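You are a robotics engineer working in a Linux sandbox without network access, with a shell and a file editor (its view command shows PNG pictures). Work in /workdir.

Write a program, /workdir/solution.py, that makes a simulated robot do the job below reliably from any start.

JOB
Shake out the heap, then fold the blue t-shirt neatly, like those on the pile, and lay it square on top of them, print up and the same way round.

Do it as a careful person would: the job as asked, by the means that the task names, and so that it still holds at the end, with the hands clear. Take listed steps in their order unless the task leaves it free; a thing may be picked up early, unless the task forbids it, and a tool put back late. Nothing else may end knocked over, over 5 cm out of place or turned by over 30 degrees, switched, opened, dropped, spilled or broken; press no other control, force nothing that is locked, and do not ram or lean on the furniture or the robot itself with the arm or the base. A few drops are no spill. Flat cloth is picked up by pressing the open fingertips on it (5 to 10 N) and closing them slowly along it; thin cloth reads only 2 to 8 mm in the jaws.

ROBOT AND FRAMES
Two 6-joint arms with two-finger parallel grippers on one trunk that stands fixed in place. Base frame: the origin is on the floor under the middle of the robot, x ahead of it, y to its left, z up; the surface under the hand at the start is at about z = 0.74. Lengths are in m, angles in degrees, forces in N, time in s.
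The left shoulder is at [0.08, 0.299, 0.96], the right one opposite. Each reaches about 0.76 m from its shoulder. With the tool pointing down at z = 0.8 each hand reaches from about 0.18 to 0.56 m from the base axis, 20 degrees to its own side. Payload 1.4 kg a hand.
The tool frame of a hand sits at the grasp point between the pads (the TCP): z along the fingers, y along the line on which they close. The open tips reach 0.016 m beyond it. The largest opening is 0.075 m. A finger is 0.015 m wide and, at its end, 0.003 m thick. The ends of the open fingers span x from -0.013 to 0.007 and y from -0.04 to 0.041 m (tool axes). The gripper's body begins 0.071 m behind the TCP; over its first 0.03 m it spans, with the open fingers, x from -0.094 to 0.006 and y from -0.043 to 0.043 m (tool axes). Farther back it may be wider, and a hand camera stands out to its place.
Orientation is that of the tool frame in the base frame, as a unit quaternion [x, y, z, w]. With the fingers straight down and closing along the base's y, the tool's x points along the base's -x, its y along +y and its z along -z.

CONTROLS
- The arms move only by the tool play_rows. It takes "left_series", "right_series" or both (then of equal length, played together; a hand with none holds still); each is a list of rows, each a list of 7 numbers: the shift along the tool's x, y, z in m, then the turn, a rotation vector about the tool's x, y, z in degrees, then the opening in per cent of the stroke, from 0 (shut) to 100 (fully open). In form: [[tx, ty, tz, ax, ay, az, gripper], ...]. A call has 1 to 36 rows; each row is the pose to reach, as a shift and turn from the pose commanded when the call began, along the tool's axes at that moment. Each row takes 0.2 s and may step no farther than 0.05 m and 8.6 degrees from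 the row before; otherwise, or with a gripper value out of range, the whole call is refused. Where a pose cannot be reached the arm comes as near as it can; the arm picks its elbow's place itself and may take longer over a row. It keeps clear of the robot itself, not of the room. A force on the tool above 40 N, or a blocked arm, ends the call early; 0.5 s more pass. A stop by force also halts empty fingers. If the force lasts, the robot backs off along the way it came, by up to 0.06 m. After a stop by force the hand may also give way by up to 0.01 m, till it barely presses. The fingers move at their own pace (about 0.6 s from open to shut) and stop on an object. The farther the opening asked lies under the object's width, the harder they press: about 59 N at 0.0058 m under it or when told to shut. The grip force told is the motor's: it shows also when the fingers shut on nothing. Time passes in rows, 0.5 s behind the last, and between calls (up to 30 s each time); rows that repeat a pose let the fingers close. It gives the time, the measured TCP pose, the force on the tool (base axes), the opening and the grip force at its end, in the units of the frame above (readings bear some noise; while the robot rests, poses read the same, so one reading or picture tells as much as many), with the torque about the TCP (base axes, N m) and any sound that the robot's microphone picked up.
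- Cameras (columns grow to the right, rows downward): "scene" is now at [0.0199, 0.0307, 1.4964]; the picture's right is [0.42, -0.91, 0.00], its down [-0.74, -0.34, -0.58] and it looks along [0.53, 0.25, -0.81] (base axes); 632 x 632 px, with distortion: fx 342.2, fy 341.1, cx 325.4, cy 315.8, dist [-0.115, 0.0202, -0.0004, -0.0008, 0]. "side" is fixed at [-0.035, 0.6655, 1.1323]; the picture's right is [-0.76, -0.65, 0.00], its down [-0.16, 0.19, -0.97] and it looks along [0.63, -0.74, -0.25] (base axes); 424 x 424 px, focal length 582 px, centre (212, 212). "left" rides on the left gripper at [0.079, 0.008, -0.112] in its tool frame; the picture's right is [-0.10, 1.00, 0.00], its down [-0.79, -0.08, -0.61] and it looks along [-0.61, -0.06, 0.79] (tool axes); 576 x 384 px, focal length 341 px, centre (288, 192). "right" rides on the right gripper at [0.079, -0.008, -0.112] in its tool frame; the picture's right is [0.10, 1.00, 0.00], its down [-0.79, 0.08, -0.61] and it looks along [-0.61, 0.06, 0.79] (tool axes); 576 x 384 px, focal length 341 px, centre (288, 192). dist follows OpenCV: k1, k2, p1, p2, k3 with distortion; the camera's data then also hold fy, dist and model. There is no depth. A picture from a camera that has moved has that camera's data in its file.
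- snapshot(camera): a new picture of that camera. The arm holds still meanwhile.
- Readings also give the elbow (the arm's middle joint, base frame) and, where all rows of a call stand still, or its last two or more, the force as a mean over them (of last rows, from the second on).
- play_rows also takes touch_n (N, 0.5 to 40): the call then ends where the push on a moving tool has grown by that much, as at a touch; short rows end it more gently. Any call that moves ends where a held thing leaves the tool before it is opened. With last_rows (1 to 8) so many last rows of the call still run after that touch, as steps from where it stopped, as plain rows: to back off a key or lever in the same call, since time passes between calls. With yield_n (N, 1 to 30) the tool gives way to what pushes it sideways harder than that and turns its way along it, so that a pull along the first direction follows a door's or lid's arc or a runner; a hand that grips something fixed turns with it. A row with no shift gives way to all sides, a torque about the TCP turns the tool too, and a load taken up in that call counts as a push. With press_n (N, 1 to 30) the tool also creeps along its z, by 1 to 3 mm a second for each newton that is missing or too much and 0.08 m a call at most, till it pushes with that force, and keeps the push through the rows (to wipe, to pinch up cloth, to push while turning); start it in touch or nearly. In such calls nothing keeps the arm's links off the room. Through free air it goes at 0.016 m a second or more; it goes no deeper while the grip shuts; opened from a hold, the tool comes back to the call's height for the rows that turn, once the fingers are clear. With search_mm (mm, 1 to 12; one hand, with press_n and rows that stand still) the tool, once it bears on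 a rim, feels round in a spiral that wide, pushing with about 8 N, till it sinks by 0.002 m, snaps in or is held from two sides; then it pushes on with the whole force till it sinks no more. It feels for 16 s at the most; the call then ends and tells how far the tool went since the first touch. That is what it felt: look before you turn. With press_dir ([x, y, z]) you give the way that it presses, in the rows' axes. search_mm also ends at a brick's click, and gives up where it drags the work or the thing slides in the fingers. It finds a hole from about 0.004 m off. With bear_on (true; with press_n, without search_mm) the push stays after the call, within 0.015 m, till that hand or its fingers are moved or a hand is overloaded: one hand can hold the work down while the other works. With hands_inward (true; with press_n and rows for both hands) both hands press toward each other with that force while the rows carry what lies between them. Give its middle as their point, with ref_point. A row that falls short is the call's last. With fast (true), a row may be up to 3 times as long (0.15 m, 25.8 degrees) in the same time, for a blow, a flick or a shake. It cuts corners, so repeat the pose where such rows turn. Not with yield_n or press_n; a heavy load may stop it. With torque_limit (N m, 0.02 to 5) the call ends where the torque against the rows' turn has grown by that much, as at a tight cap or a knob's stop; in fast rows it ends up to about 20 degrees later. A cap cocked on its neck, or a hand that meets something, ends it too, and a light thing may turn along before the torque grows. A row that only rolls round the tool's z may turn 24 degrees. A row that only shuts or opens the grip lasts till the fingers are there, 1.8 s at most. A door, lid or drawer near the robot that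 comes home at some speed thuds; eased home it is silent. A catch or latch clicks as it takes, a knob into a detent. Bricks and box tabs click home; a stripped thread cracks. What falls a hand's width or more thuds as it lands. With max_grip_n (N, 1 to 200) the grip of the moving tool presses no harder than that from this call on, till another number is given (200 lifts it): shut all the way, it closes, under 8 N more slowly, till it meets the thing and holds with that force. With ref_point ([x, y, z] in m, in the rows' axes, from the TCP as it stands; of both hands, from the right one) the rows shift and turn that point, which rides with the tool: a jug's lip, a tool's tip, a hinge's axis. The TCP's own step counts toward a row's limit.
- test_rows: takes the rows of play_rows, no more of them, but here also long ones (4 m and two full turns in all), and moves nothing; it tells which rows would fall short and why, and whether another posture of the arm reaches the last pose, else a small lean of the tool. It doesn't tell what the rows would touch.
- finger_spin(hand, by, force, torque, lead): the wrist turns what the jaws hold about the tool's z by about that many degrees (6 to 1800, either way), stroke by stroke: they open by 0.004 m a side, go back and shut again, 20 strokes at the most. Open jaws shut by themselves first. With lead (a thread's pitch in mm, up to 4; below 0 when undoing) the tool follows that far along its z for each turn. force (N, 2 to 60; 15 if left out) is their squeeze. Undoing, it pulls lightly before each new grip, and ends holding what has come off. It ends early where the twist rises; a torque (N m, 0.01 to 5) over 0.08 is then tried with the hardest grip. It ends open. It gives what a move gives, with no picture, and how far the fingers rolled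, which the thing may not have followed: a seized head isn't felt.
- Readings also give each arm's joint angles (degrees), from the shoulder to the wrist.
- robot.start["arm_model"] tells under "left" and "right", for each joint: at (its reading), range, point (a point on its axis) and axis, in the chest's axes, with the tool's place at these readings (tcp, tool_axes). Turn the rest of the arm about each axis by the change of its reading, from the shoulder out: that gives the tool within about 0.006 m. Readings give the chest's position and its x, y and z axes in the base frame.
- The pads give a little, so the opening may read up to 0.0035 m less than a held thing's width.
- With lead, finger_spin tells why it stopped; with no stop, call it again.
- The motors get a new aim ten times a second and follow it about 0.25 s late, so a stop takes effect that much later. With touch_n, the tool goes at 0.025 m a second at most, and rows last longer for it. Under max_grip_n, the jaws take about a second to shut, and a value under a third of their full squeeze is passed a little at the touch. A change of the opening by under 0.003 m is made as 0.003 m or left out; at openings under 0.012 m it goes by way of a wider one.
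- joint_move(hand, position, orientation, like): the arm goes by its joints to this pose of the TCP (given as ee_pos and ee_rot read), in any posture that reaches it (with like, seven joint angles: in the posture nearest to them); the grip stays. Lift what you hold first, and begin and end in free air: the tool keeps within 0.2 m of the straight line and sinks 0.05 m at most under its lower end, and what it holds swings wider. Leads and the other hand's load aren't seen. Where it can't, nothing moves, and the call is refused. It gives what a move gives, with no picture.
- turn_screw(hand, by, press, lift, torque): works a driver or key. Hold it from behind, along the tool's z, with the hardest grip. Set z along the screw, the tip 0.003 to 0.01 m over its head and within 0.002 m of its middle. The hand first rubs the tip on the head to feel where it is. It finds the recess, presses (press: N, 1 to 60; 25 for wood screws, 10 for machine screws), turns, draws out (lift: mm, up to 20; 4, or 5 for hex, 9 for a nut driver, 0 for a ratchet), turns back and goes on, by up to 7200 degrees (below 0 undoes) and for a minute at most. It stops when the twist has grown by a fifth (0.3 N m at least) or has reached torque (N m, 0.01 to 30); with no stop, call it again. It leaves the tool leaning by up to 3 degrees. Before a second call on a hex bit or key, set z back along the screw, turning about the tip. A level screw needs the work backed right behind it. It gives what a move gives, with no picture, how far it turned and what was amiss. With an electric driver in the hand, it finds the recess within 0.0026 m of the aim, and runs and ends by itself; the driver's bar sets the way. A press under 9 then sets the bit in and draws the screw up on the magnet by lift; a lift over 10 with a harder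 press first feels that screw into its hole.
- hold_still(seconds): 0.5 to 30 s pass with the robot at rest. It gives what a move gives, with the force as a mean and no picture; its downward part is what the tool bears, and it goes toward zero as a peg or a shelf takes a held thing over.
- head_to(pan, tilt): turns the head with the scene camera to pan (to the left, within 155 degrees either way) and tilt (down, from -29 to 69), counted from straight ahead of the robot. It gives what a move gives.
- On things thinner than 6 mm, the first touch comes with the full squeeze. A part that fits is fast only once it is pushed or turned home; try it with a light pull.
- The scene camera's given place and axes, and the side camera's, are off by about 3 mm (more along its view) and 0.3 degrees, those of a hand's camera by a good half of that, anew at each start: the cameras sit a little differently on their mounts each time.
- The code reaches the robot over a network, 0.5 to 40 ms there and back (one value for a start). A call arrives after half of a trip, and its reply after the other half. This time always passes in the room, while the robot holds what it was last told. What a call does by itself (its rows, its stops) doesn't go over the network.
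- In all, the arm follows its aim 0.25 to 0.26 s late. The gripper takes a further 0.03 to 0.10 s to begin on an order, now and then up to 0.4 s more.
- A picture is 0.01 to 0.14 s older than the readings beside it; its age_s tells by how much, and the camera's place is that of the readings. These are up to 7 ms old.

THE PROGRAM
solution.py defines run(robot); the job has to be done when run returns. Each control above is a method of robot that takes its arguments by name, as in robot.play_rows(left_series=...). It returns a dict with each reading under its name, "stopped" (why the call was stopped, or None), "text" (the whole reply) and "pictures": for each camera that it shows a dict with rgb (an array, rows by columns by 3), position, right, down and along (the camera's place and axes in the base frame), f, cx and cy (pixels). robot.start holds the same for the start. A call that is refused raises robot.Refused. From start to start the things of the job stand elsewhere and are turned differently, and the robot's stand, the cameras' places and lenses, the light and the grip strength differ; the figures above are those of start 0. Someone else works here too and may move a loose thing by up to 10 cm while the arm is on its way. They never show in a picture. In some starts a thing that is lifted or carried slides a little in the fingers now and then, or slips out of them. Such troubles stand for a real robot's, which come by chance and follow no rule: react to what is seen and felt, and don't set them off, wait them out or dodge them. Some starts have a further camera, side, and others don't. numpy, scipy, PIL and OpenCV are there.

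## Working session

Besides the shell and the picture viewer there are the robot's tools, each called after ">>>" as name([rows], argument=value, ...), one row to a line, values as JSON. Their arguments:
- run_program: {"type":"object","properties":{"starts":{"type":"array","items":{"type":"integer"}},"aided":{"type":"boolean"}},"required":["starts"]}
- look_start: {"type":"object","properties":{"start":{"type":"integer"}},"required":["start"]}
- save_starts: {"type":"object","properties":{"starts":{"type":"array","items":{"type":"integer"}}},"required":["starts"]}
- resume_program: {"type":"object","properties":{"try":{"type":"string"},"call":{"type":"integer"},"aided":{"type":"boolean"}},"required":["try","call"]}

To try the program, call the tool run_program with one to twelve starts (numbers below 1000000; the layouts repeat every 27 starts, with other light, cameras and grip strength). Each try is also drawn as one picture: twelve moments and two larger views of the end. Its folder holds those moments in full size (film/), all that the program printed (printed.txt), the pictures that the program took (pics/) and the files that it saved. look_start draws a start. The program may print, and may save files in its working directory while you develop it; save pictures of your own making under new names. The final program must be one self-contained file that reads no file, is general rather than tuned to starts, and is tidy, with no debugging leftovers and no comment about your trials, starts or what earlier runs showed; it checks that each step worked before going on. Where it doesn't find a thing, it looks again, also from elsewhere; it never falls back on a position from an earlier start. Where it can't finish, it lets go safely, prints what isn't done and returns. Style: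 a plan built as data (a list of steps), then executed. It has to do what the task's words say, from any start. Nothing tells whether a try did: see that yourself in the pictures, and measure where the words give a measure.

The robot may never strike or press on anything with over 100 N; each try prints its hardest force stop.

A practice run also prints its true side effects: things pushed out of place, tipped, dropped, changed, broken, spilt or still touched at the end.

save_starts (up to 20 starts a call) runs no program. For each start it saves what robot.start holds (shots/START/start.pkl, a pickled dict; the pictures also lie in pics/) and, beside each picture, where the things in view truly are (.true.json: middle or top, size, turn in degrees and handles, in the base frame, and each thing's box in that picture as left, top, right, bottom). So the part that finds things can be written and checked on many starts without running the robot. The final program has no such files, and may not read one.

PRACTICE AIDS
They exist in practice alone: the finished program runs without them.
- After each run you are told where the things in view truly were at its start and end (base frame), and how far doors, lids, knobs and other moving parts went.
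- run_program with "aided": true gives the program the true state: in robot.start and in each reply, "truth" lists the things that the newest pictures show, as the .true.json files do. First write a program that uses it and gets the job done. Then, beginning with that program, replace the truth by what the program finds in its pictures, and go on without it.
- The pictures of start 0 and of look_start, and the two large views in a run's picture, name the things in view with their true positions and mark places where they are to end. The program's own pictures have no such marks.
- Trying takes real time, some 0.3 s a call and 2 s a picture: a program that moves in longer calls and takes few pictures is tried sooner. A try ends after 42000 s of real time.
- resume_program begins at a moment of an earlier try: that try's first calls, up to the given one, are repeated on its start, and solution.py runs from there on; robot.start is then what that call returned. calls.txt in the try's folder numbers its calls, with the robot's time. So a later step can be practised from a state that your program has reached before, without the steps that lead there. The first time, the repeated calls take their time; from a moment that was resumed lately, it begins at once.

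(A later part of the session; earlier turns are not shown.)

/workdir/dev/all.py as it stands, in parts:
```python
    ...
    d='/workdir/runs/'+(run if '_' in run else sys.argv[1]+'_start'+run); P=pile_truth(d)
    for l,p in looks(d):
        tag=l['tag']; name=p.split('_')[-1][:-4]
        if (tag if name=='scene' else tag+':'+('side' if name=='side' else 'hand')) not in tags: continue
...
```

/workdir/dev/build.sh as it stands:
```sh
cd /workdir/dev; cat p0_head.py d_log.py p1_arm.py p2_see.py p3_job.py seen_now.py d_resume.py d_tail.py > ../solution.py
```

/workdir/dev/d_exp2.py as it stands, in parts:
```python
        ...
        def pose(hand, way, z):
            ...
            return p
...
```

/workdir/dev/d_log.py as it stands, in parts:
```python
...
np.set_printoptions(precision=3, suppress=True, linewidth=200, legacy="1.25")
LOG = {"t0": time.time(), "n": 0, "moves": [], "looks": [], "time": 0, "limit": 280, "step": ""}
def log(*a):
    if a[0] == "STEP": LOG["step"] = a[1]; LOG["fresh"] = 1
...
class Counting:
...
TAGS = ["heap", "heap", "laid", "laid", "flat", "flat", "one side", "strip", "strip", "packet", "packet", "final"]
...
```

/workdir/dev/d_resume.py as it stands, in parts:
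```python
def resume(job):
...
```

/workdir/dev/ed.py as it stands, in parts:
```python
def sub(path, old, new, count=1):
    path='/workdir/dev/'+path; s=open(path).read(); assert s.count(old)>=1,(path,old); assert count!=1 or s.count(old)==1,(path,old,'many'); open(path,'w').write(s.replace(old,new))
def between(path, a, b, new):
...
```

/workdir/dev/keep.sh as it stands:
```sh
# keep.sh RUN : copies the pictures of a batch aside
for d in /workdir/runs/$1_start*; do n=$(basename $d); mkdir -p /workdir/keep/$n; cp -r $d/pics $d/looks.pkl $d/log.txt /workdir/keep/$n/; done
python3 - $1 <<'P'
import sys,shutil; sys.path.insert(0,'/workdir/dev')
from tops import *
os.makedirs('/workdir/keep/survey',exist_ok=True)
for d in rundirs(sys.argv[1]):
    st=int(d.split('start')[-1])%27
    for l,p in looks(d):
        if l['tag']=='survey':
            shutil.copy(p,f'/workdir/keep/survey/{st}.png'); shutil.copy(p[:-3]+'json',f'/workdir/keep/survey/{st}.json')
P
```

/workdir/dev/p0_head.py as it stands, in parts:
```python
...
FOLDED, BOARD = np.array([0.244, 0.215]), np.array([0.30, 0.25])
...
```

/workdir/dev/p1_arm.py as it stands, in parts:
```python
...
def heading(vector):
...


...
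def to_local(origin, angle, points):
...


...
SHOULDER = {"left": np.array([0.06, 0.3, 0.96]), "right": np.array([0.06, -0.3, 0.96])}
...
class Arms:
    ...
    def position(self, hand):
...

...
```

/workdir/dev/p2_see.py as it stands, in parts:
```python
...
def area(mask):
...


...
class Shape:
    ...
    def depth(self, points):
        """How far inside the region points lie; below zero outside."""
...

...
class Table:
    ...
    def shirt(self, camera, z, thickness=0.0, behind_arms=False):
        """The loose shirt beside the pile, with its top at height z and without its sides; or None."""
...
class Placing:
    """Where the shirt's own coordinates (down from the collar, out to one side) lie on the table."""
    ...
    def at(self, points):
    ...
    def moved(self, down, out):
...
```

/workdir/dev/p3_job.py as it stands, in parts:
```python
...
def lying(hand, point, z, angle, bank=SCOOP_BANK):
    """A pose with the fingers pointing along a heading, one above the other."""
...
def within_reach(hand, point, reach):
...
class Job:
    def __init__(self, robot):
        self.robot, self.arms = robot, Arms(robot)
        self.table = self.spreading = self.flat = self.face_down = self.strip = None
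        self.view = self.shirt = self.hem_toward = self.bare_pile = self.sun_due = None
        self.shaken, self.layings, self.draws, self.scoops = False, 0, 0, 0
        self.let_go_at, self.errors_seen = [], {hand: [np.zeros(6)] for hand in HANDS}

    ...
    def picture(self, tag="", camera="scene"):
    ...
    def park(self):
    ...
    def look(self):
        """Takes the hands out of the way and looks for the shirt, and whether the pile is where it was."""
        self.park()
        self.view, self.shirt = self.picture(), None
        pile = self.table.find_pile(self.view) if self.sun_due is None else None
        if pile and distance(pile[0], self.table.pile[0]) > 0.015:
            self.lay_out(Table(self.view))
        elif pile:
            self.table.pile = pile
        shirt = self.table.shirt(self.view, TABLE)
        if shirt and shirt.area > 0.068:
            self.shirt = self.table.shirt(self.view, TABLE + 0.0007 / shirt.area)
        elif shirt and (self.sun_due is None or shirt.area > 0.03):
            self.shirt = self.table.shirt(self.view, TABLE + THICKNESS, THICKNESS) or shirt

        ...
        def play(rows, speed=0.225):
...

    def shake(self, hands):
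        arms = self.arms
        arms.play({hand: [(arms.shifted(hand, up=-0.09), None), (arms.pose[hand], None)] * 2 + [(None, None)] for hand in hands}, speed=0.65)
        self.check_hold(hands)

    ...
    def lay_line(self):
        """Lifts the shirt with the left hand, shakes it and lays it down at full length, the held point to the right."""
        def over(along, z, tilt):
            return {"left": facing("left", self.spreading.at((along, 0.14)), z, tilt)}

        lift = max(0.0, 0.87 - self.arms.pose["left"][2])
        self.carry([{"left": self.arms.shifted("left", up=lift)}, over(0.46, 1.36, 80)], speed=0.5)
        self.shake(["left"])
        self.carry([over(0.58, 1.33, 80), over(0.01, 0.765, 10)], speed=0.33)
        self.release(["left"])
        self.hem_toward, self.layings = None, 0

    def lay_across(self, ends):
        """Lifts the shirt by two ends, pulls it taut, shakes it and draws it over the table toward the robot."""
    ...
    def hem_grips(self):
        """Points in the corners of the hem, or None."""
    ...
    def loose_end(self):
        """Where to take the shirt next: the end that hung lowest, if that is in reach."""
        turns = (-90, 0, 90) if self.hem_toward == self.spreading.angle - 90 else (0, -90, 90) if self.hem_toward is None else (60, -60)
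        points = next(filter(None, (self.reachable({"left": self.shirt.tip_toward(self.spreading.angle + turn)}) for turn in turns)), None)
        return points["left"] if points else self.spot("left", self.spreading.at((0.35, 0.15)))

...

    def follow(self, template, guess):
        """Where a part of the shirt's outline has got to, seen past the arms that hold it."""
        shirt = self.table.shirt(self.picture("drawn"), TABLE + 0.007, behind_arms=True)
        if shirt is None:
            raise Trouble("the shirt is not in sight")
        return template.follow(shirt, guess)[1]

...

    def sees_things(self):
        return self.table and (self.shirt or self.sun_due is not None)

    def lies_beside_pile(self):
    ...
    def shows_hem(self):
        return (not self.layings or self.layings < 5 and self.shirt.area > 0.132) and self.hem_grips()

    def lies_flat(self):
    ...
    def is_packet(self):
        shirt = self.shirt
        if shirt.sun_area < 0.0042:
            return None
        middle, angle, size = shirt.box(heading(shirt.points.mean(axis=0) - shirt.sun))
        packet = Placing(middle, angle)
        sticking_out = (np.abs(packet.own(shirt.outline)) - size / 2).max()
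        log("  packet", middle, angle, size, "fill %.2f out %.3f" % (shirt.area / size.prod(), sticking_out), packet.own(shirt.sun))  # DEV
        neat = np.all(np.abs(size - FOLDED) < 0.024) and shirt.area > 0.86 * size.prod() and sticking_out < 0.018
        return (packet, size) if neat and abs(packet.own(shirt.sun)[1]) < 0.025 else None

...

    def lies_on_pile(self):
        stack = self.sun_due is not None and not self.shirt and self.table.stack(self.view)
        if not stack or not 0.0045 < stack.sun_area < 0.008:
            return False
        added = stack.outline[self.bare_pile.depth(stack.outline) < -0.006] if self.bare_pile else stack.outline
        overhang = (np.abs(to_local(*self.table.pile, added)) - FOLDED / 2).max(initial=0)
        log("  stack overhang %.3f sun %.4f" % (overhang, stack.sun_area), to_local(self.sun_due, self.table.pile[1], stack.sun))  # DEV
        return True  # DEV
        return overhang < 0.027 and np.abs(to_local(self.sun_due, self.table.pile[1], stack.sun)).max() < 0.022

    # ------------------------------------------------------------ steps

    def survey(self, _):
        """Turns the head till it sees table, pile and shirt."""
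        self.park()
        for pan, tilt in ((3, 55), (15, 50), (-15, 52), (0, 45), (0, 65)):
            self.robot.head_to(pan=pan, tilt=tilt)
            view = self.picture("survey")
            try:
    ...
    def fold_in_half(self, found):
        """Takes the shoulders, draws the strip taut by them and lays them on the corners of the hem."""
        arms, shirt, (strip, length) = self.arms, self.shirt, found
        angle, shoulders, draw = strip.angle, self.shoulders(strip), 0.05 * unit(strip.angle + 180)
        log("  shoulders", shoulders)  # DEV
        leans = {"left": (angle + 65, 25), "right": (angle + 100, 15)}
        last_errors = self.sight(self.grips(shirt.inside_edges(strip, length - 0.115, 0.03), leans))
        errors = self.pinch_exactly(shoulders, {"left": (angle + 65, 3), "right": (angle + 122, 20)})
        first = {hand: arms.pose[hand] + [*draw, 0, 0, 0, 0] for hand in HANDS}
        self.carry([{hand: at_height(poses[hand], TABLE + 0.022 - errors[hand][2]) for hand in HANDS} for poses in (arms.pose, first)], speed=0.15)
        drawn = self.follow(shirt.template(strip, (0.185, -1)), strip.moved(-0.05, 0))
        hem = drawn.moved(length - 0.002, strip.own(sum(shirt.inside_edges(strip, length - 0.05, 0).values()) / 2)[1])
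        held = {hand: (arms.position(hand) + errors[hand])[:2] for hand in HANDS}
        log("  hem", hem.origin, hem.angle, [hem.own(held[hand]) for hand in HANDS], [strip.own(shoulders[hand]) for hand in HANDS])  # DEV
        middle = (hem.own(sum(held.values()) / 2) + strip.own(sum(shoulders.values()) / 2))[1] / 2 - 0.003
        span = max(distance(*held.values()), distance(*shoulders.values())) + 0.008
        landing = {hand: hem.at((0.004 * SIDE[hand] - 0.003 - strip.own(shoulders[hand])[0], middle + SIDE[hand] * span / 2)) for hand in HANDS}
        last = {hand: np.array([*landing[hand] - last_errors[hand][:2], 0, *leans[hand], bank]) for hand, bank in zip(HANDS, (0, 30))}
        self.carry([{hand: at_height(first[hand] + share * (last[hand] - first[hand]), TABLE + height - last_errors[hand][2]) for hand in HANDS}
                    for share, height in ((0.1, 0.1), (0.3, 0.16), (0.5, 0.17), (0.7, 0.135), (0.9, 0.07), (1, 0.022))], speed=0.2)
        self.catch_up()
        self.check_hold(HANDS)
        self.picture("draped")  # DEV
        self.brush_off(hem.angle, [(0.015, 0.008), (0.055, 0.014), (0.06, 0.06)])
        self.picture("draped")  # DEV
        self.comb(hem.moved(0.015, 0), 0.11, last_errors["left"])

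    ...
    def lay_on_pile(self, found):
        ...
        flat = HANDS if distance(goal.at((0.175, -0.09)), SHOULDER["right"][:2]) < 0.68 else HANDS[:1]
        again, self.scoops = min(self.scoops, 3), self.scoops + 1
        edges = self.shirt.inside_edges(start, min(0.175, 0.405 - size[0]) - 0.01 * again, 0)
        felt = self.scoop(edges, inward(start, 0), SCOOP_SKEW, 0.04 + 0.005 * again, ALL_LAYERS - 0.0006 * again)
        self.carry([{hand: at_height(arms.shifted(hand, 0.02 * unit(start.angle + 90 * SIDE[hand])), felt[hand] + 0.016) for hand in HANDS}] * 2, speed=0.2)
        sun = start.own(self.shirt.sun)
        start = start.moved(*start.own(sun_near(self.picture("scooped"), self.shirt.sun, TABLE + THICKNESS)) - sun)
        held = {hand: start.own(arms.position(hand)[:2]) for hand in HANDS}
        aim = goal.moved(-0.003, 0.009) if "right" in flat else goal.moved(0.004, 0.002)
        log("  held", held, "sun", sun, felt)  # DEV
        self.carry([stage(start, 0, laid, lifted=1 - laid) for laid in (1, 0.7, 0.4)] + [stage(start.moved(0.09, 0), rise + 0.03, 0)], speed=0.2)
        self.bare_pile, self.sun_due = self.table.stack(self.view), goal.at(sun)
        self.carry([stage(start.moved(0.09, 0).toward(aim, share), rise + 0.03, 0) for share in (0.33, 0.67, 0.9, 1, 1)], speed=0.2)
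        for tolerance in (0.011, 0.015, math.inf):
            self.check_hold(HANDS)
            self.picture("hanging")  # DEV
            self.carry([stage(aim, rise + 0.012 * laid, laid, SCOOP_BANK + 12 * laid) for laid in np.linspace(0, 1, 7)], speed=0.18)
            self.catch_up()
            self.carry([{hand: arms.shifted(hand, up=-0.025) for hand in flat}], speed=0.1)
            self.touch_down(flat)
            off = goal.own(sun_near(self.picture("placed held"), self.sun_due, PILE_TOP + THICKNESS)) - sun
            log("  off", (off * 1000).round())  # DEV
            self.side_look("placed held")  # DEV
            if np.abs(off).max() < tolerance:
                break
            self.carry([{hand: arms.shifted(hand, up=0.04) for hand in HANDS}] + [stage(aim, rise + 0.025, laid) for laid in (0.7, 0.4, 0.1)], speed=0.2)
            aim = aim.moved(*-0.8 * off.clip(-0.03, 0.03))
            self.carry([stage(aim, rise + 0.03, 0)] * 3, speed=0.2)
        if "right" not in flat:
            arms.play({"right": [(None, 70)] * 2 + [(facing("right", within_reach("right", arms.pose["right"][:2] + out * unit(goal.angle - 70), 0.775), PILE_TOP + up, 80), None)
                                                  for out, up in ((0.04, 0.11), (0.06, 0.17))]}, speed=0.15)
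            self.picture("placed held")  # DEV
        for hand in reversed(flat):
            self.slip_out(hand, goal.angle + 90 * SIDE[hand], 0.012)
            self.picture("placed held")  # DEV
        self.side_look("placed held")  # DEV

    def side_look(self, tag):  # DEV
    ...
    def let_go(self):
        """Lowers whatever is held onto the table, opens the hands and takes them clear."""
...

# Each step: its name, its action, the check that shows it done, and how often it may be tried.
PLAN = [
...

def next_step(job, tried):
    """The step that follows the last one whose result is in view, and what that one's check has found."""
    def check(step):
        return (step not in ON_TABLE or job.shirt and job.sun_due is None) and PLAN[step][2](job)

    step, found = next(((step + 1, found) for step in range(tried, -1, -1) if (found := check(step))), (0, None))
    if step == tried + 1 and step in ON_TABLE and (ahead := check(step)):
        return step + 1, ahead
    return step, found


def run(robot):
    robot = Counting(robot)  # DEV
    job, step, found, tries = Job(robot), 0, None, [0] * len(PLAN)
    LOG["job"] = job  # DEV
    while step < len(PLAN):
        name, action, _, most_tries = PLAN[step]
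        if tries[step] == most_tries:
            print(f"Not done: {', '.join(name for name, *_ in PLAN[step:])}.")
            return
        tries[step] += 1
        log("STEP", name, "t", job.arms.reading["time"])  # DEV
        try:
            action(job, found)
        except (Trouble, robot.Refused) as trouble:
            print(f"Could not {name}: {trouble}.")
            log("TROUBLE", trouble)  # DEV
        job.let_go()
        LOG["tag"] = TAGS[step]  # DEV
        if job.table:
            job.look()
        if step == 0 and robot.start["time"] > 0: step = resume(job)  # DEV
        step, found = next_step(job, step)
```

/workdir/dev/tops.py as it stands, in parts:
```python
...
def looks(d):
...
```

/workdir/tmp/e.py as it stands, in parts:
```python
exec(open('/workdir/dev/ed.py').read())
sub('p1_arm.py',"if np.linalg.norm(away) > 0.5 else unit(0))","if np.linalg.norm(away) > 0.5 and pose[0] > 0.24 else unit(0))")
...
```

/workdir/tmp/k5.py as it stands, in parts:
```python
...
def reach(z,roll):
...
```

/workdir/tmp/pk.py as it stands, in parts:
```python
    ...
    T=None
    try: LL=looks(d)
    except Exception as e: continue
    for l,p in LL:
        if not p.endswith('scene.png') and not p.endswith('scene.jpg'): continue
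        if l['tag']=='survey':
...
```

```bash
cd /workdir && python3 - <<'E'
exec(open('/workdir/dev/ed.py').read())
F='p3_job.py'
sub(F,'goal.moved(0.004, 0.002)','goal.moved(0.001, 0.005)')
sub(F,'''        self.shaken, self.layings, self.draws, self.scoops = False, 0, 0, 0
''','''        self.shaken, self.lines, self.layings, self.draws, self.halvings, self.scoops = False, 0, 0, 0, 0, 0
''')
sub(F,'''    def shake(self, hands):
''','''    def stroke(self, frame, level):
        """Passes the shut right hand outward over the right half of the folded shirt, first high and then low, so that it settles."""
        def over(along, out, height):
            point = within_reach("right", frame.at((along, out)), 0.755)
            return lying("right", point, level + height, heading(point - SHOULDER["right"][:2])), 0

        arms = self.arms
        for height, along in itertools.product((0.042, 0.031), (0.075, 0.0)):
            arms.play({"right": [over(along, 0.01, 0.11)]}, speed=0.5)
            arms.play({"right": [over(along, 0.01, 0.06), over(along, 0.01, height - 0.006)]}, speed=0.15)
            height += arms.pose["right"][2] - arms.position("right")[2]
            arms.play({"right": [over(along, -out, height) for out in (0.03, 0.06, 0.09, 0.12)] + [over(along, -0.13, 0.11)]}, speed=0.1)

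    def shake(self, hands):
''')
sub(F,'''        self.hem_toward, self.layings = None, 0

    def lay_across''','''        self.hem_toward, self.layings, self.lines = None, 0, self.lines + 1

    def lay_across''')
sub(F,'''        """Where to take the shirt next: the end that hung lowest, if that is in reach."""
        turns = (-90, 0, 90) if self.hem_toward == self.spreading.angle - 90 else (0, -90, 90) if self.hem_toward is None else (60, -60)
''','''        """Where to take the shirt next: mostly the end that hung lowest, now and then another one, so that no state keeps coming back."""
        if self.hem_toward == self.spreading.angle - 90:
            turns = (-90 if self.lines % 3 else -40, 0, 90)
        else:
            turns = (0, -90, 90) if self.hem_toward is None else (60, -60)
''')
sub(F,'''        return (not self.layings or self.layings < 5 and self.shirt.area > 0.132) and self.hem_grips()
''','''        worth_it = self.layings < 5 and self.shirt.area > 0.132 if self.hem_toward == self.flat.angle else self.layings < 2
        return worth_it and self.hem_grips()
''')
sub(F,'''        return self.table and (self.shirt or self.sun_due is not None)
''','''        return self.table and (self.shirt or self.grown_pile())
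''')
sub(F,'''    def follow(self, template, guess):
''','''    def grown_pile(self):
        """The pile with the cloth that has been added to it, or None."""
        stack = self.sun_due is not None and self.table.stack(self.view)
        return stack if stack and area(stack.mask & (self.bare_pile.field < -0.004)) > 0.001 else None

    def follow(self, template, guess):
''')
between(F,'    def lies_on_pile(self):','    # ------------------------------------------------------------ steps','''    def lies_on_pile(self):
        stack = not self.shirt and self.grown_pile()
        if not stack or not 0.0042 < stack.sun_area < 0.008:
            return False
        added = stack.outline[self.bare_pile.depth(stack.outline) < -0.006]
        overhang = (np.abs(to_local(*self.table.pile, added)) - FOLDED / 2).max(initial=0)
        log("  stack overhang %.3f sun %.4f added %.4f" % (overhang, stack.sun_area, area(stack.mask & (self.bare_pile.field < -0.004))), to_local(self.sun_due, self.table.pile[1], stack.sun))  # DEV
        return max(overhang, *np.abs(to_local(self.sun_due, self.table.pile[1], stack.sun)) + 0.004) < self.tolerance()

''')
sub(F,'''    def sees_things(self):
''','''    def tolerance(self):
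        """How far a measured size or edge may be off. It widens a little with each folding, as a camera may err to one side."""
        return 0.022 + 0.002 * min(self.halvings, 4)

    def sees_things(self):
''')
sub(F,'np.all(np.abs(size - FOLDED) < 0.024) and shirt.area > 0.86 * size.prod() and sticking_out < 0.018','np.all(np.abs(size - FOLDED) < self.tolerance()) and shirt.area > 0.86 * size.prod() and sticking_out < 0.015')
sub(F,'''        arms, shirt, (strip, length) = self.arms, self.shirt, found
''','''        arms, shirt, (strip, length) = self.arms, self.shirt, found
        self.halvings += 1
''')
sub(F,'''        self.side_look("placed held")  # DEV

''','''        self.side_look("placed held")  # DEV
        if "right" not in flat:
            self.park()
            self.picture("placed held")  # DEV
            self.stroke(Placing(*self.table.pile), felt["right"] + rise)

''')
between(F,'# Each step: its name','def next_step','''# Each step: its name, its action, the check that shows it done, and how often it may be tried in a row.
PLAN = [
    ("find the pile and the shirt", Job.survey, Job.sees_things, 3),
    ("bring the shirt in front of the robot", Job.fetch, Job.lies_beside_pile, 5),
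    ("shake out the heap", Job.shake_out, Job.is_shaken, 5),
    ("spread the shirt", Job.spread, Job.shows_hem, 40),
    ("swing it out flat", Job.lay_by_hem, Job.lies_flat, 5),
    ("turn it on its back", Job.turn_on_back, Job.lies_on_back, 3),
    ("fold its far side in", Job.fold_far_side, Job.has_one_side_in, 3),
    ("fold its near side in", Job.fold_near_side, Job.is_strip, 3),
    ("draw it closer", Job.draw_closer, Job.strip_is_near, 4),
    ("fold it in half", Job.fold_in_half, Job.is_packet, 3),
    ("turn it round", Job.turn_packet, Job.packet_points_away, 4),
    ("lay it on the pile", Job.lay_on_pile, Job.lies_on_pile, 5),
]
ON_TABLE, FRESH_START, MOST_ACTIONS = range(1, len(PLAN) - 1), 3, 90


''')
s=open('/workdir/dev/'+F).read()
s=s[:s.index('def run(robot):')]+'''def run(robot):
    robot = Counting(robot)  # DEV
    job, step, found, tries = Job(robot), 0, None, 0
    LOG["job"] = job  # DEV
    for _ in range(MOST_ACTIONS):
        name, action, _, most_tries = PLAN[step]
        log("STEP", name, "t", job.arms.reading["time"])  # DEV
        try:
            action(job, found)
        except (Trouble, robot.Refused) as trouble:
            print(f"Could not {name}: {trouble}.")
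            log("TROUBLE", trouble)  # DEV
        job.let_go()
        LOG["tag"] = TAGS[step]  # DEV
        if job.table:
            job.look()
        if step == 0 and robot.start["time"] > 0: step = resume(job)  # DEV
        tried, (step, found) = step, next_step(job, step)
        if step == len(PLAN):
            return
        tries = tries + 1 if step == tried else 0
        if tries == most_tries:
            if step <= FRESH_START:
                break
            step, found, tries = FRESH_START, None, 0
    print(f"Not done: {', '.join(name for name, *_ in PLAN[step:])}.")
'''
open('/workdir/dev/'+F,'w').write(s)
sub('d_log.py','"limit": 280','"limit": 900')
E
cat dev/ed.py; sh dev/build.sh; grep -n "def lies_on_pile" -A14 dev/p3_job.py | cut -c1-120; grep -n "def next_step" -B4 -A3 dev/p3_job.py;  python3 dev/mock2.py 0,25,15 2>&1 | tail
```

```text
def sub(path, old, new, count=1):
    path='/workdir/dev/'+path; s=open(path).read(); assert s.count(old)>=1,(path,old); assert count!=1 or s.count(old)==1,(path,old,'many'); open(path,'w').write(s.replace(old,new))
def between(path, a, b, new):
    path='/workdir/dev/'+path; s=open(path).read(); i=s.index(a); j=s.index(b,i) if b else len(s); open(path,'w').write(s[:i]+new+s[j:])
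502:    def lies_on_pile(self):
503-        stack = not self.shirt and self.grown_pile()
504-        if not stack or not 0.0042 < stack.sun_area < 0.008:
505-            return False
506-        added = stack.outline[self.bare_pile.depth(stack.outline) < -0.006]
507-        overhang = (np.abs(to_local(*self.table.pile, added)) - FOLDED / 2).max(initial=0)
508-        log("  stack overhang %.3f sun %.4f added %.4f" % (overhang, stack.sun_area, area(stack.mask & (self.bare_pi
509-        return max(overhang, *np.abs(to_local(self.sun_due, self.table.pile[1], stack.sun)) + 0.004) < self.toleranc
510-
511-    # ------------------------------------------------------------ steps
512-
513-    def survey(self, _):
514-        """Turns the head till it sees table, pile and shirt."""
515-        self.park()
516-        for pan, tilt in ((3, 55), (15, 50), (-15, 52), (0, 45), (0, 65)):
752-]
753-ON_TABLE, FRESH_START, MOST_ACTIONS = range(1, len(PLAN) - 1), 3, 90
754-
755-
756:def next_step(job, tried):
757-    """The step that follows the last one whose result is in view, and what that one's check has found."""
758-    def check(step):
759-        return (step not in ON_TABLE or job.shirt and job.sun_due is None) and PLAN[step][2](job)
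survey ok 2s cpu0.4 d0 a6 g35 | far ok 15s cpu0.2 d0 a29 g35 | near ok 15s cpu0.2 d0 a18 g35 | closer ok 9s cpu0.1 d0 a3 g35 | half ok 24s cpu0.3 d0 a22 g28 | turn ok 18s cpu0.1 d0 a10 g35 | pile ok 34s cpu0.3 d0 a8 g35 | LAYOUT 0 flat [0.47 0.37] -90.0 down [0.51 0.35] -78.0 strip [0.42 0.33] -78.0 pile [ 0.49 -0.31] 4
survey ok 2s cpu0.5 d0 a8 g35 | far ok 18s cpu0.8 d24 a73 g35 | near ok 16s cpu0.5 d0 a55 g35 | closer ok 9s cpu0.1 d0 a18 g35 | half ok 24s cpu0.4 d12 a30 g34 | turn ok 20s cpu0.2 d15 a22 g35 | pile ok 70s cpu0.8 d15 a25 g35 | LAYOUT 25 flat [0.36 0.46] -72.0 down [0.43 0.45] -68.0 strip [0.35 0.38] -68.0 pile [ 0.71 -0.13] 52
survey ok 2s cpu0.5 d0 a0 g35 | far ok 18s cpu0.7 d18 a68 g35 | near ok 16s cpu0.6 d0 a54 g35 | closer ok 9s cpu0.1 d0 a12 g35 | half ok 23s cpu0.4 d0 a30 g35 | turn ok 18s cpu0.2 d15 a18 g35 | pile ok 69s cpu1.0 d15 a25 g35 | LAYOUT 15 flat [0.36 0.46] -72.0 down [0.44 0.44] -70.0 strip [0.36 0.38] -70.0 pile [ 0.74 -0.14] 58
```

```bash
cd /workdir && python3 - <<'E'
exec(open('/workdir/dev/ed.py').read())
sub('p3_job.py','elif shirt and (self.sun_due is None or shirt.area > 0.03):','elif shirt and (shirt.area > 0.03 or not self.grown_pile()):')
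E
sh dev/build.sh; python3 dev/mock2.py 0 | cut -c1-100; grep -c grown_pile solution.py
```

```text
survey ok 2s cpu0.5 d0 a6 g35 | far ok 15s cpu0.2 d0 a29 g35 | near ok 15s cpu0.2 d0 a18 g35 | close
4
```

>>> run_program(starts=[243,245,246,248,251,252,254,256,258,260,263,268], aided=true)

```text
start 243: the program ran to its end; ended at 742 s after 415 calls; force stops 0; side effects: none; picture: runs/047_start243/film.png
truly, at the start (base frame, m): blue t-shirt middle [0.52, 0.261, 0.775], its own corners (two of the hem, then the upper outer ends) [[0.525, 0.341, 0.742], [0.543, 0.266, 0.741], [0.422, 0.244, 0.741], [0.593, 0.322, 0.743]], the middle of its top edge [0.467, 0.17, 0.741], 17% lying open; folded blue t-shirt middle [0.491, -0.302, 0.783], turned -86.0 degrees; folded blue t-shirt middle [0.485, -0.297, 0.762], turned -89.0 degrees; shirt board middle [0.481, -0.301, 0.746], turned -87.0 degrees
truly, at the end (base frame, m): blue t-shirt middle [0.481, -0.297, 0.808], its own corners (two of the hem, then the upper outer ends) [[0.591, -0.238, 0.795], [0.579, -0.324, 0.802], [0.472, -0.298, 0.802], [0.433, -0.283, 0.803]], the middle of its top edge [0.593, -0.268, 0.799], 27% lying open; folded blue t-shirt middle [0.491, -0.302, 0.783], turned -86.0 degrees; folded blue t-shirt middle [0.485, -0.297, 0.762], turned -89.0 degrees; shirt board middle [0.481, -0.301, 0.746], turned -87.0 degrees

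start 245: the program ran to its end; ended at 321 s after 194 calls; force stops 0; side effects: none; picture: runs/047_start245/film.png
truly, at the start (base frame, m): blue t-shirt middle [0.448, 0.26, 0.777], its own corners (two of the hem, then the upper outer ends) [[0.38, 0.248, 0.742], [0.425, 0.278, 0.742], [0.559, 0.27, 0.741], [0.434, 0.197, 0.745]], the middle of its top edge [0.482, 0.253, 0.797], 16% lying open; folded blue t-shirt middle [0.433, -0.323, 0.783], turned -113.0 degrees; folded blue t-shirt middle [0.429, -0.315, 0.762], turned -116.0 degrees; shirt board middle [0.424, -0.318, 0.746], turned -114.0 degrees
truly, at the end (base frame, m): blue t-shirt middle [0.422, -0.309, 0.809], its own corners (two of the hem, then the upper outer ends) [[0.553, -0.308, 0.795], [0.492, -0.411, 0.807], [0.378, -0.334, 0.815], [0.417, -0.266, 0.812]], the middle of its top edge [0.534, -0.345, 0.798], 27% lying open; folded blue t-shirt middle [0.433, -0.323, 0.783], turned -113.0 degrees; folded blue t-shirt middle [0.43, -0.316, 0.762], turned -116.0 degrees; shirt board middle [0.424, -0.318, 0.746], turned -114.0 degrees

start 246: the program ran to its end; ended at 263 s after 168 calls; force stops 0; side effects: none; picture: runs/047_start246/film.png
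truly, at the start (base frame, m): blue t-shirt middle [0.498, 0.26, 0.777], its own corners (two of the hem, then the upper outer ends) [[0.43, 0.248, 0.742], [0.475, 0.278, 0.742], [0.609, 0.27, 0.741], [0.484, 0.197, 0.745]], the middle of its top edge [0.532, 0.253, 0.797], 16% lying open; folded blue t-shirt middle [0.489, -0.269, 0.783], turned -79.0 degrees; folded blue t-shirt middle [0.482, -0.264, 0.762], turned -81.0 degrees; shirt board middle [0.478, -0.269, 0.746], turned -80.0 degrees
truly, at the end (base frame, m): blue t-shirt middle [0.488, -0.274, 0.808], its own corners (two of the hem, then the upper outer ends) [[0.574, -0.188, 0.802], [0.577, -0.274, 0.804], [0.508, -0.298, 0.807], [0.498, -0.323, 0.808]], the middle of its top edge [0.603, -0.239, 0.794], 27% lying open

start 248: the program ran to its end; ended at 303 s after 200 calls; force stops 1, the hardest at 40 N; side effects: none; picture: runs/047_start248/film.png
truly, at the start (base frame, m): blue t-shirt middle [0.47, 0.261, 0.775], its own corners (two of the hem, then the upper outer ends) [[0.475, 0.341, 0.742], [0.493, 0.266, 0.741], [0.372, 0.244, 0.741], [0.543, 0.322, 0.743]], the middle of its top edge [0.417, 0.17, 0.741], 17% lying open; folded blue t-shirt middle [0.4, -0.281, 0.783], turned -92.0 degrees; folded blue t-shirt middle [0.394, -0.275, 0.762], turned -94.0 degrees; shirt board middle [0.389, -0.279, 0.746], turned -93.0 degrees
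truly, at the end (base frame, m): blue t-shirt middle [0.395, -0.282, 0.809], its own corners (two of the hem, then the upper outer ends) [[0.467, -0.221, 0.798], [0.506, -0.317, 0.802], [0.361, -0.319, 0.805], [0.393, -0.306, 0.817]], the middle of its top edge [0.514, -0.259, 0.795], 27% lying open; folded blue t-shirt middle [0.401, -0.281, 0.783], turned -92.0 degrees; folded blue t-shirt middle [0.394, -0.274, 0.762], turned -94.0 degrees; shirt board middle [0.389, -0.279, 0.746], turned -93.0 degrees
Could not lay it on the pile: stopped in row 3 (right hand): the force on the tool passed its limit at 40 N (the readings are from after the stop); the commanded pose is now the measured one.

start 251: the program ran to its end; ended at 269 s after 164 calls; force stops 0; side effects: none; picture: runs/047_start251/film.png
truly, at the start (base frame, m): blue t-shirt middle [0.383, 0.284, 0.777], its own corners (two of the hem, then the upper outer ends) [[0.423, 0.341, 0.742], [0.412, 0.288, 0.742], [0.312, 0.199, 0.741], [0.348, 0.339, 0.745]], the middle of its top edge [0.355, 0.265, 0.797], 17% lying open; shirt board middle [0.697, -0.131, 0.746], turned -56.0 degrees; folded blue t-shirt middle [0.707, -0.126, 0.783], turned -55.0 degrees; folded blue t-shirt middle [0.699, -0.125, 0.762], turned -58.0 degrees
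truly, at the end (base frame, m): blue t-shirt middle [0.702, -0.14, 0.807], its own corners (two of the hem, then the upper outer ends) [[0.749, -0.038, 0.797], [0.764, -0.108, 0.805], [0.681, -0.147, 0.804], [0.734, -0.166, 0.811]], the middle of its top edge [0.809, -0.074, 0.795], 27% lying open

start 252: the program ran to its end; ended at 246 s after 167 calls; force stops 0; side effects: none; picture: runs/047_start252/film.png
truly, at the start (base frame, m): blue t-shirt middle [0.472, 0.28, 0.777], its own corners (two of the hem, then the upper outer ends) [[0.54, 0.292, 0.742], [0.496, 0.262, 0.742], [0.361, 0.27, 0.741], [0.486, 0.343, 0.745]], the middle of its top edge [0.438, 0.286, 0.797], 17% lying open; folded blue t-shirt middle [0.408, -0.285, 0.783], turned -98.0 degrees; folded blue t-shirt middle [0.403, -0.278, 0.762], turned -101.0 degrees; shirt board middle [0.398, -0.282, 0.746], turned -100.0 degrees
truly, at the end (base frame, m): blue t-shirt middle [0.398, -0.282, 0.811], its own corners (two of the hem, then the upper outer ends) [[0.49, -0.241, 0.795], [0.501, -0.33, 0.808], [0.368, -0.348, 0.811], [0.369, -0.272, 0.808]], the middle of its top edge [0.504, -0.28, 0.795], 24% lying open; folded blue t-shirt middle [0.408, -0.285, 0.783], turned -99.0 degrees; folded blue t-shirt middle [0.403, -0.278, 0.762], turned -101.0 degrees; shirt board middle [0.398, -0.282, 0.746], turned -100.0 degrees
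Could not lay it on the pile: the fingers do not catch all layers.

start 254: the program ran to its end; ended at 302 s after 182 calls; force stops 0; side effects: none; picture: runs/047_start254/film.png
truly, at the start (base frame, m): blue t-shirt middle [0.448, 0.31, 0.777], its own corners (two of the hem, then the upper outer ends) [[0.38, 0.298, 0.742], [0.425, 0.328, 0.742], [0.559, 0.32, 0.741], [0.434, 0.247, 0.745]], the middle of its top edge [0.482, 0.303, 0.797], 16% lying open; folded blue t-shirt middle [0.44, -0.289, 0.783], turned -81.0 degrees; folded blue t-shirt middle [0.433, -0.285, 0.762], turned -84.0 degrees; shirt board middle [0.429, -0.29, 0.746], turned -83.0 degrees
truly, at the end (base frame, m): blue t-shirt middle [0.437, -0.287, 0.809], its own corners (two of the hem, then the upper outer ends) [[0.51, -0.215, 0.795], [0.541, -0.312, 0.811], [0.411, -0.371, 0.815], [0.424, -0.239, 0.802]], the middle of its top edge [0.552, -0.256, 0.794], 28% lying open; folded blue t-shirt middle [0.44, -0.289, 0.783], turned -81.0 degrees; folded blue t-shirt middle [0.433, -0.284, 0.762], turned -84.0 degrees; shirt board middle [0.429, -0.29, 0.746], turned -83.0 degrees

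start 256: the program ran to its end; ended at 309 s after 201 calls; force stops 1, the hardest at 40 N; side effects: none; picture: runs/047_start256/film.png
truly, at the start (base frame, m): blue t-shirt middle [0.383, 0.284, 0.777], its own corners (two of the hem, then the upper outer ends) [[0.423, 0.341, 0.742], [0.412, 0.288, 0.742], [0.312, 0.199, 0.741], [0.348, 0.339, 0.745]], the middle of its top edge [0.355, 0.265, 0.797], 17% lying open
truly, at the end (base frame, m): blue t-shirt middle [0.718, -0.142, 0.807], its own corners (two of the hem, then the upper outer ends) [[0.765, -0.036, 0.799], [0.803, -0.112, 0.803], [0.734, -0.14, 0.798], [0.701, -0.15, 0.799]], the middle of its top edge [0.816, -0.067, 0.795], 28% lying open
Could not turn it round: stopped in row 8 (left hand): the force on the tool passed its limit at 40 N (the readings are from after the stop); the commanded pose is now the measured one.
Could not lay it on the pile: the fingers do not catch all layers.
Could not lay it on the pile: the fingers do not catch all layers.

start 258: the program ran to its end; ended at 285 s after 183 calls; force stops 0; side effects: none; picture: runs/047_start258/film.png
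truly, at the start (base frame, m): blue t-shirt middle [0.383, 0.284, 0.777], its own corners (two of the hem, then the upper outer ends) [[0.423, 0.341, 0.742], [0.412, 0.288, 0.742], [0.312, 0.199, 0.741], [0.348, 0.339, 0.745]], the middle of its top edge [0.355, 0.265, 0.797], 17% lying open
truly, at the end (base frame, m): blue t-shirt middle [0.737, -0.182, 0.807], its own corners (two of the hem, then the upper outer ends) [[0.801, -0.234, 0.756], [0.825, -0.115, 0.798], [0.754, -0.217, 0.817], [0.69, -0.152, 0.794]], the middle of its top edge [0.804, -0.065, 0.795], 28% lying open
Could not lay it on the pile: the fingers do not catch all layers.

start 260: the program ran to its end; ended at 522 s after 285 calls; force stops 0; side effects: none; picture: runs/047_start260/film.png
truly, at the start (base frame, m): blue t-shirt middle [0.5, 0.278, 0.775], its own corners (two of the hem, then the upper outer ends) [[0.496, 0.198, 0.742], [0.477, 0.274, 0.741], [0.598, 0.295, 0.741], [0.427, 0.218, 0.743]], the middle of its top edge [0.553, 0.37, 0.741], 17% lying open; folded blue t-shirt middle [0.472, -0.29, 0.783], turned -78.0 degrees; folded blue t-shirt middle [0.465, -0.286, 0.762], turned -80.0 degrees; shirt board middle [0.462, -0.291, 0.746], turned -79.0 degrees
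truly, at the end (base frame, m): blue t-shirt middle [0.458, -0.288, 0.808], its own corners (two of the hem, then the upper outer ends) [[0.539, -0.212, 0.795], [0.563, -0.306, 0.809], [0.44, -0.275, 0.798], [0.466, -0.305, 0.813]], the middle of its top edge [0.573, -0.27, 0.795], 27% lying open; folded blue t-shirt middle [0.473, -0.29, 0.783], turned -78.0 degrees; folded blue t-shirt middle [0.465, -0.286, 0.762], turned -80.0 degrees; shirt board middle [0.462, -0.291, 0.746], turned -79.0 degrees

start 263: the program ran to its end; ended at 668 s after 431 calls; force stops 5, the hardest at 45 N; side effects: none; picture: runs/047_start263/film.png
truly, at the start (base frame, m): blue t-shirt middle [0.448, 0.31, 0.777], its own corners (two of the hem, then the upper outer ends) [[0.38, 0.298, 0.742], [0.425, 0.327, 0.742], [0.559, 0.32, 0.741], [0.434, 0.247, 0.745]], the middle of its top edge [0.482, 0.303, 0.797], 16% lying open; folded blue t-shirt middle [0.437, -0.294, 0.783], turned -93.0 degrees; folded blue t-shirt middle [0.431, -0.288, 0.762], turned -95.0 degrees; shirt board middle [0.426, -0.292, 0.746], turned -94.0 degrees
truly, at the end (base frame, m): blue t-shirt middle [0.436, -0.3, 0.809], its own corners (two of the hem, then the upper outer ends) [[0.541, -0.254, 0.795], [0.543, -0.334, 0.799], [0.438, -0.339, 0.803], [0.436, -0.31, 0.812]], the middle of its top edge [0.545, -0.29, 0.798], 27% lying open; folded blue t-shirt middle [0.436, -0.299, 0.783], turned -94.0 degrees; folded blue t-shirt middle [0.431, -0.29, 0.762], turned -96.0 degrees; shirt board middle [0.426, -0.292, 0.746], turned -94.0 degrees
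Could not lay it on the pile: stopped in row 6 (right hand): the force on the tool passed its limit at 40 N (the readings are from after the stop); the commanded pose is now the measured one.
Could not lay it on the pile: stopped in row 5 (right hand): the force on the tool passed its limit at 40 N (the readings are from after the stop); the commanded pose is now the measured one.
Could not lay it on the pile: stopped in row 4 (right hand): the force on the tool passed its limit at 42 N (the readings are from after the stop); the commanded pose is now the measured one.
Could not lay it on the pile: stopped in row 4 (right hand): the force on the tool passed its limit at 45 N (the readings are from after the stop); the commanded pose is now the measured one.
Could not lay it on the pile: stopped in row 3 (right hand): the force on the tool passed its limit at 40 N (the readings are from after the stop); the commanded pose is now the measured one.

start 268: the program ran to its end; ended at 301 s after 193 calls; force stops 1, the hardest at 40 N; side effects: none; picture: runs/047_start268/film.png
truly, at the start (base frame, m): blue t-shirt middle [0.383, 0.284, 0.777], its own corners (two of the hem, then the upper outer ends) [[0.423, 0.341, 0.742], [0.412, 0.288, 0.742], [0.312, 0.199, 0.741], [0.348, 0.339, 0.745]], the middle of its top edge [0.355, 0.265, 0.797], 17% lying open; folded blue t-shirt middle [0.698, -0.127, 0.762], turned -39.0 degrees; shirt board middle [0.698, -0.134, 0.746], turned -38.0 degrees; folded blue t-shirt middle [0.706, -0.126, 0.783], turned -37.0 degrees
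truly, at the end (base frame, m): blue t-shirt middle [0.706, -0.136, 0.807], its own corners (two of the hem, then the upper outer ends) [[0.724, -0.049, 0.795], [0.796, -0.086, 0.806], [0.754, -0.205, 0.806], [0.69, -0.149, 0.798]], the middle of its top edge [0.782, -0.043, 0.802], 27% lying open
Could not lay it on the pile: stopped in row 8 (left hand): the force on the tool passed its limit at 40 N (the readings are from after the stop); the commanded pose is now the measured one.
```

```bash
cd /workdir && sh dev/keep.sh 047; python3 dev/steps.py 047 | sed 's/\[stopped in row[^]]*\]/[STOP]/g; s/\[the fingers do not catch all layers\]/[THIN]/g'; for d in runs/047_start*; do s=${d##*start}; echo $s $(python3 dev/judge.py 047_start$s | tail -1) "|" $(grep -E "^  (off|stack)" $d/log.txt | tr '\n' ' '); done; python3 - <<'E'
s=open('/workdir/dev/all.py').read()
s=s.replace("    for l,p in looks(d):\n","    LL=looks(d)\n    if os.environ.get('LAST'): LL=sorted({l['tag']+p[-9:]:(l,p) for l,p in LL}.values(),key=lambda x:x[0]['n'])\n    for l,p in LL:\n")
open('/workdir/dev/all.py','w').write(s)
E
LAST=1 S=300 C=6 python3 dev/all.py 047 "final,inspect:hand" 243 245 246 248 251 252 254 256 258 260 263 268
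```

```text
243 L0 sh sp SW FAR sp SW TB sp sp sp (miss l) (miss l) sp sp sp SW FAR NEAR sp sp sp (miss l) sp SW TB FAR NEAR DR HALF TURN PILE [END 741.8]
245 L2 sh sp sp SW sp SW TB FAR NEAR DR HALF TURN PILE [END 320.8]
246 L3 sh sp sp sp SW FAR NEAR DR HALF TURN PILE [END 262.7]
248 L5 sh sp sp sp SW SW FAR NEAR DR HALF (miss r) TURN PILE [STOP] PILE [END 302.8]
251 L8 sh sp sp SW FAR NEAR DR HALF (miss r) TURN PILE [END 269.4]
252 L9 sh sp sp SW FAR NEAR DR (miss l) HALF TURN PILE [THIN] PILE [END 246.4]
254 L11 sh sp sp sp sp SW FAR NEAR DR HALF TURN PILE [END 301.9]
256 L13 sh sp (miss l) sp SW FAR NEAR DR HALF TURN [STOP] TURN PILE [THIN] PILE [THIN] PILE [END 309.3]
258 L15 sh sp sp SW FAR NEAR DR HALF TURN PILE [THIN] PILE [END 284.8]
260 L17 sh sp sp sp sp sp sp sp sp sp sp sp SW FAR NEAR DR HALF TURN PILE [END 522.3]
263 L20 sh sp sp sp sp SW SW FAR NEAR DR HALF TURN PILE [STOP] PILE [STOP] PILE [STOP] PILE [STOP] PILE [STOP] sp sp sp sp sp SW TB FAR NEAR DR HALF TURN PILE [END 667.9]
268 L25 sh sp sp SW FAR (miss r) NEAR DR HALF TURN PILE [STOP] PILE [END 300.5]
243 final corners [[-96, -117], [-118, 98], [107, -89], [85, 112]] neck [104 27] hem [[104, 57], [86, -28]] high 38 mean 15 | off [2. 2.] stack overhang 0.014 sun 0.0054 added 0.0049 [0.002 0.002]
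245 final corners [[-107, -103], [-121, 111], [98, -85], [90, 108]] neck [102 19] hem [[105, 61], [89, -58]] high 42 mean 16 | off [-5. 6.] stack overhang 0.014 sun 0.0061 added 0.0042 [-0.007 0.005]
246 final corners [[-92, -119], [-118, 92], [116, -92], [101, 97]] neck [118 8] hem [[99, 63], [85, -22]] high 41 mean 15 | off [ 6. -6.] stack overhang 0.007 sun 0.0063 added 0.0081 [ 0.006 -0.006]
248 final corners [[-84, -114], [-116, 97], [101, -95], [88, 114]] neck [112 26] hem [[64, 62], [106, -32]] high 43 mean 16 | off [ 9. -8.] stack overhang 0.010 sun 0.0058 added 0.0061 [ 0.008 -0.006]
251 final corners [[-118, -107], [-115, 97], [121, -89], [104, 77]] neck [113 -16] hem [[85, 48], [57, -18]] high 35 mean 14 | off [-10. 0.] stack overhang 0.004 sun 0.0062 added 0.0095 [-0.011 -0.006]
252 final corners [[-91, -108], [-115, 94], [107, -85], [93, 97]] neck [94 20] hem [[74, 56], [99, -30]] high 47 mean 18 | off [ 7. -7.] stack overhang 0.000 sun 0.0057 added 0.0027 [ 0.007 -0.008]
254 final corners [[-98, -110], [-104, 103], [106, -98], [95, 118]] neck [116 15] hem [[81, 62], [96, -39]] high 40 mean 16 | off [ 9. -6.] stack overhang 0.015 sun 0.0057 added 0.0071 [ 0.006 -0.005]
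256 final corners [[-120, -86], [-98, 117], [77, -115], [120, 81]] neck [117 -22] hem [[104, 36], [76, -44]] high 49 mean 14 | off [ 5. 10.] stack overhang 0.009 sun 0.0049 added 0.0089 [0.002 0.002]
258 final corners [[-131, -103], [-102, 100], [103, -97], [99, 80]] neck [104 -22] hem [[-42, -107], [72, -66]] high 40 mean 14 | off [-12. 4.] off [0. 2.] stack overhang 0.009 sun 0.0066 added 0.0097 [-0.014 -0.016]
260 final corners [[-121, -97], [-117, 109], [107, -75], [94, 108]] neck [102 -1] hem [[81, 63], [85, -34]] high 44 mean 15 | off [-1. 6.] stack overhang 0.000 sun 0.0063 added 0.0051 [-0.005 0.008]
263 final corners [[-93, -111], [-117, 94], [118, -79], [80, 118]] neck [108 17] hem [[102, 52], [109, -27]] high 44 mean 16 | off [ 6. -2.] stack overhang 0.011 sun 0.0060 added 0.0079 [ 0.004 -0.001]
268 final corners [[-110, -108], [-107, 109], [102, -97], [103, 80]] neck [112 -11] hem [[72, 32], [86, -48]] high 39 mean 14 | off [ 7. 15.] off [4. 5.] stack overhang 0.005 sun 0.0049 added 0.0100 [ 0. -0.002]
```

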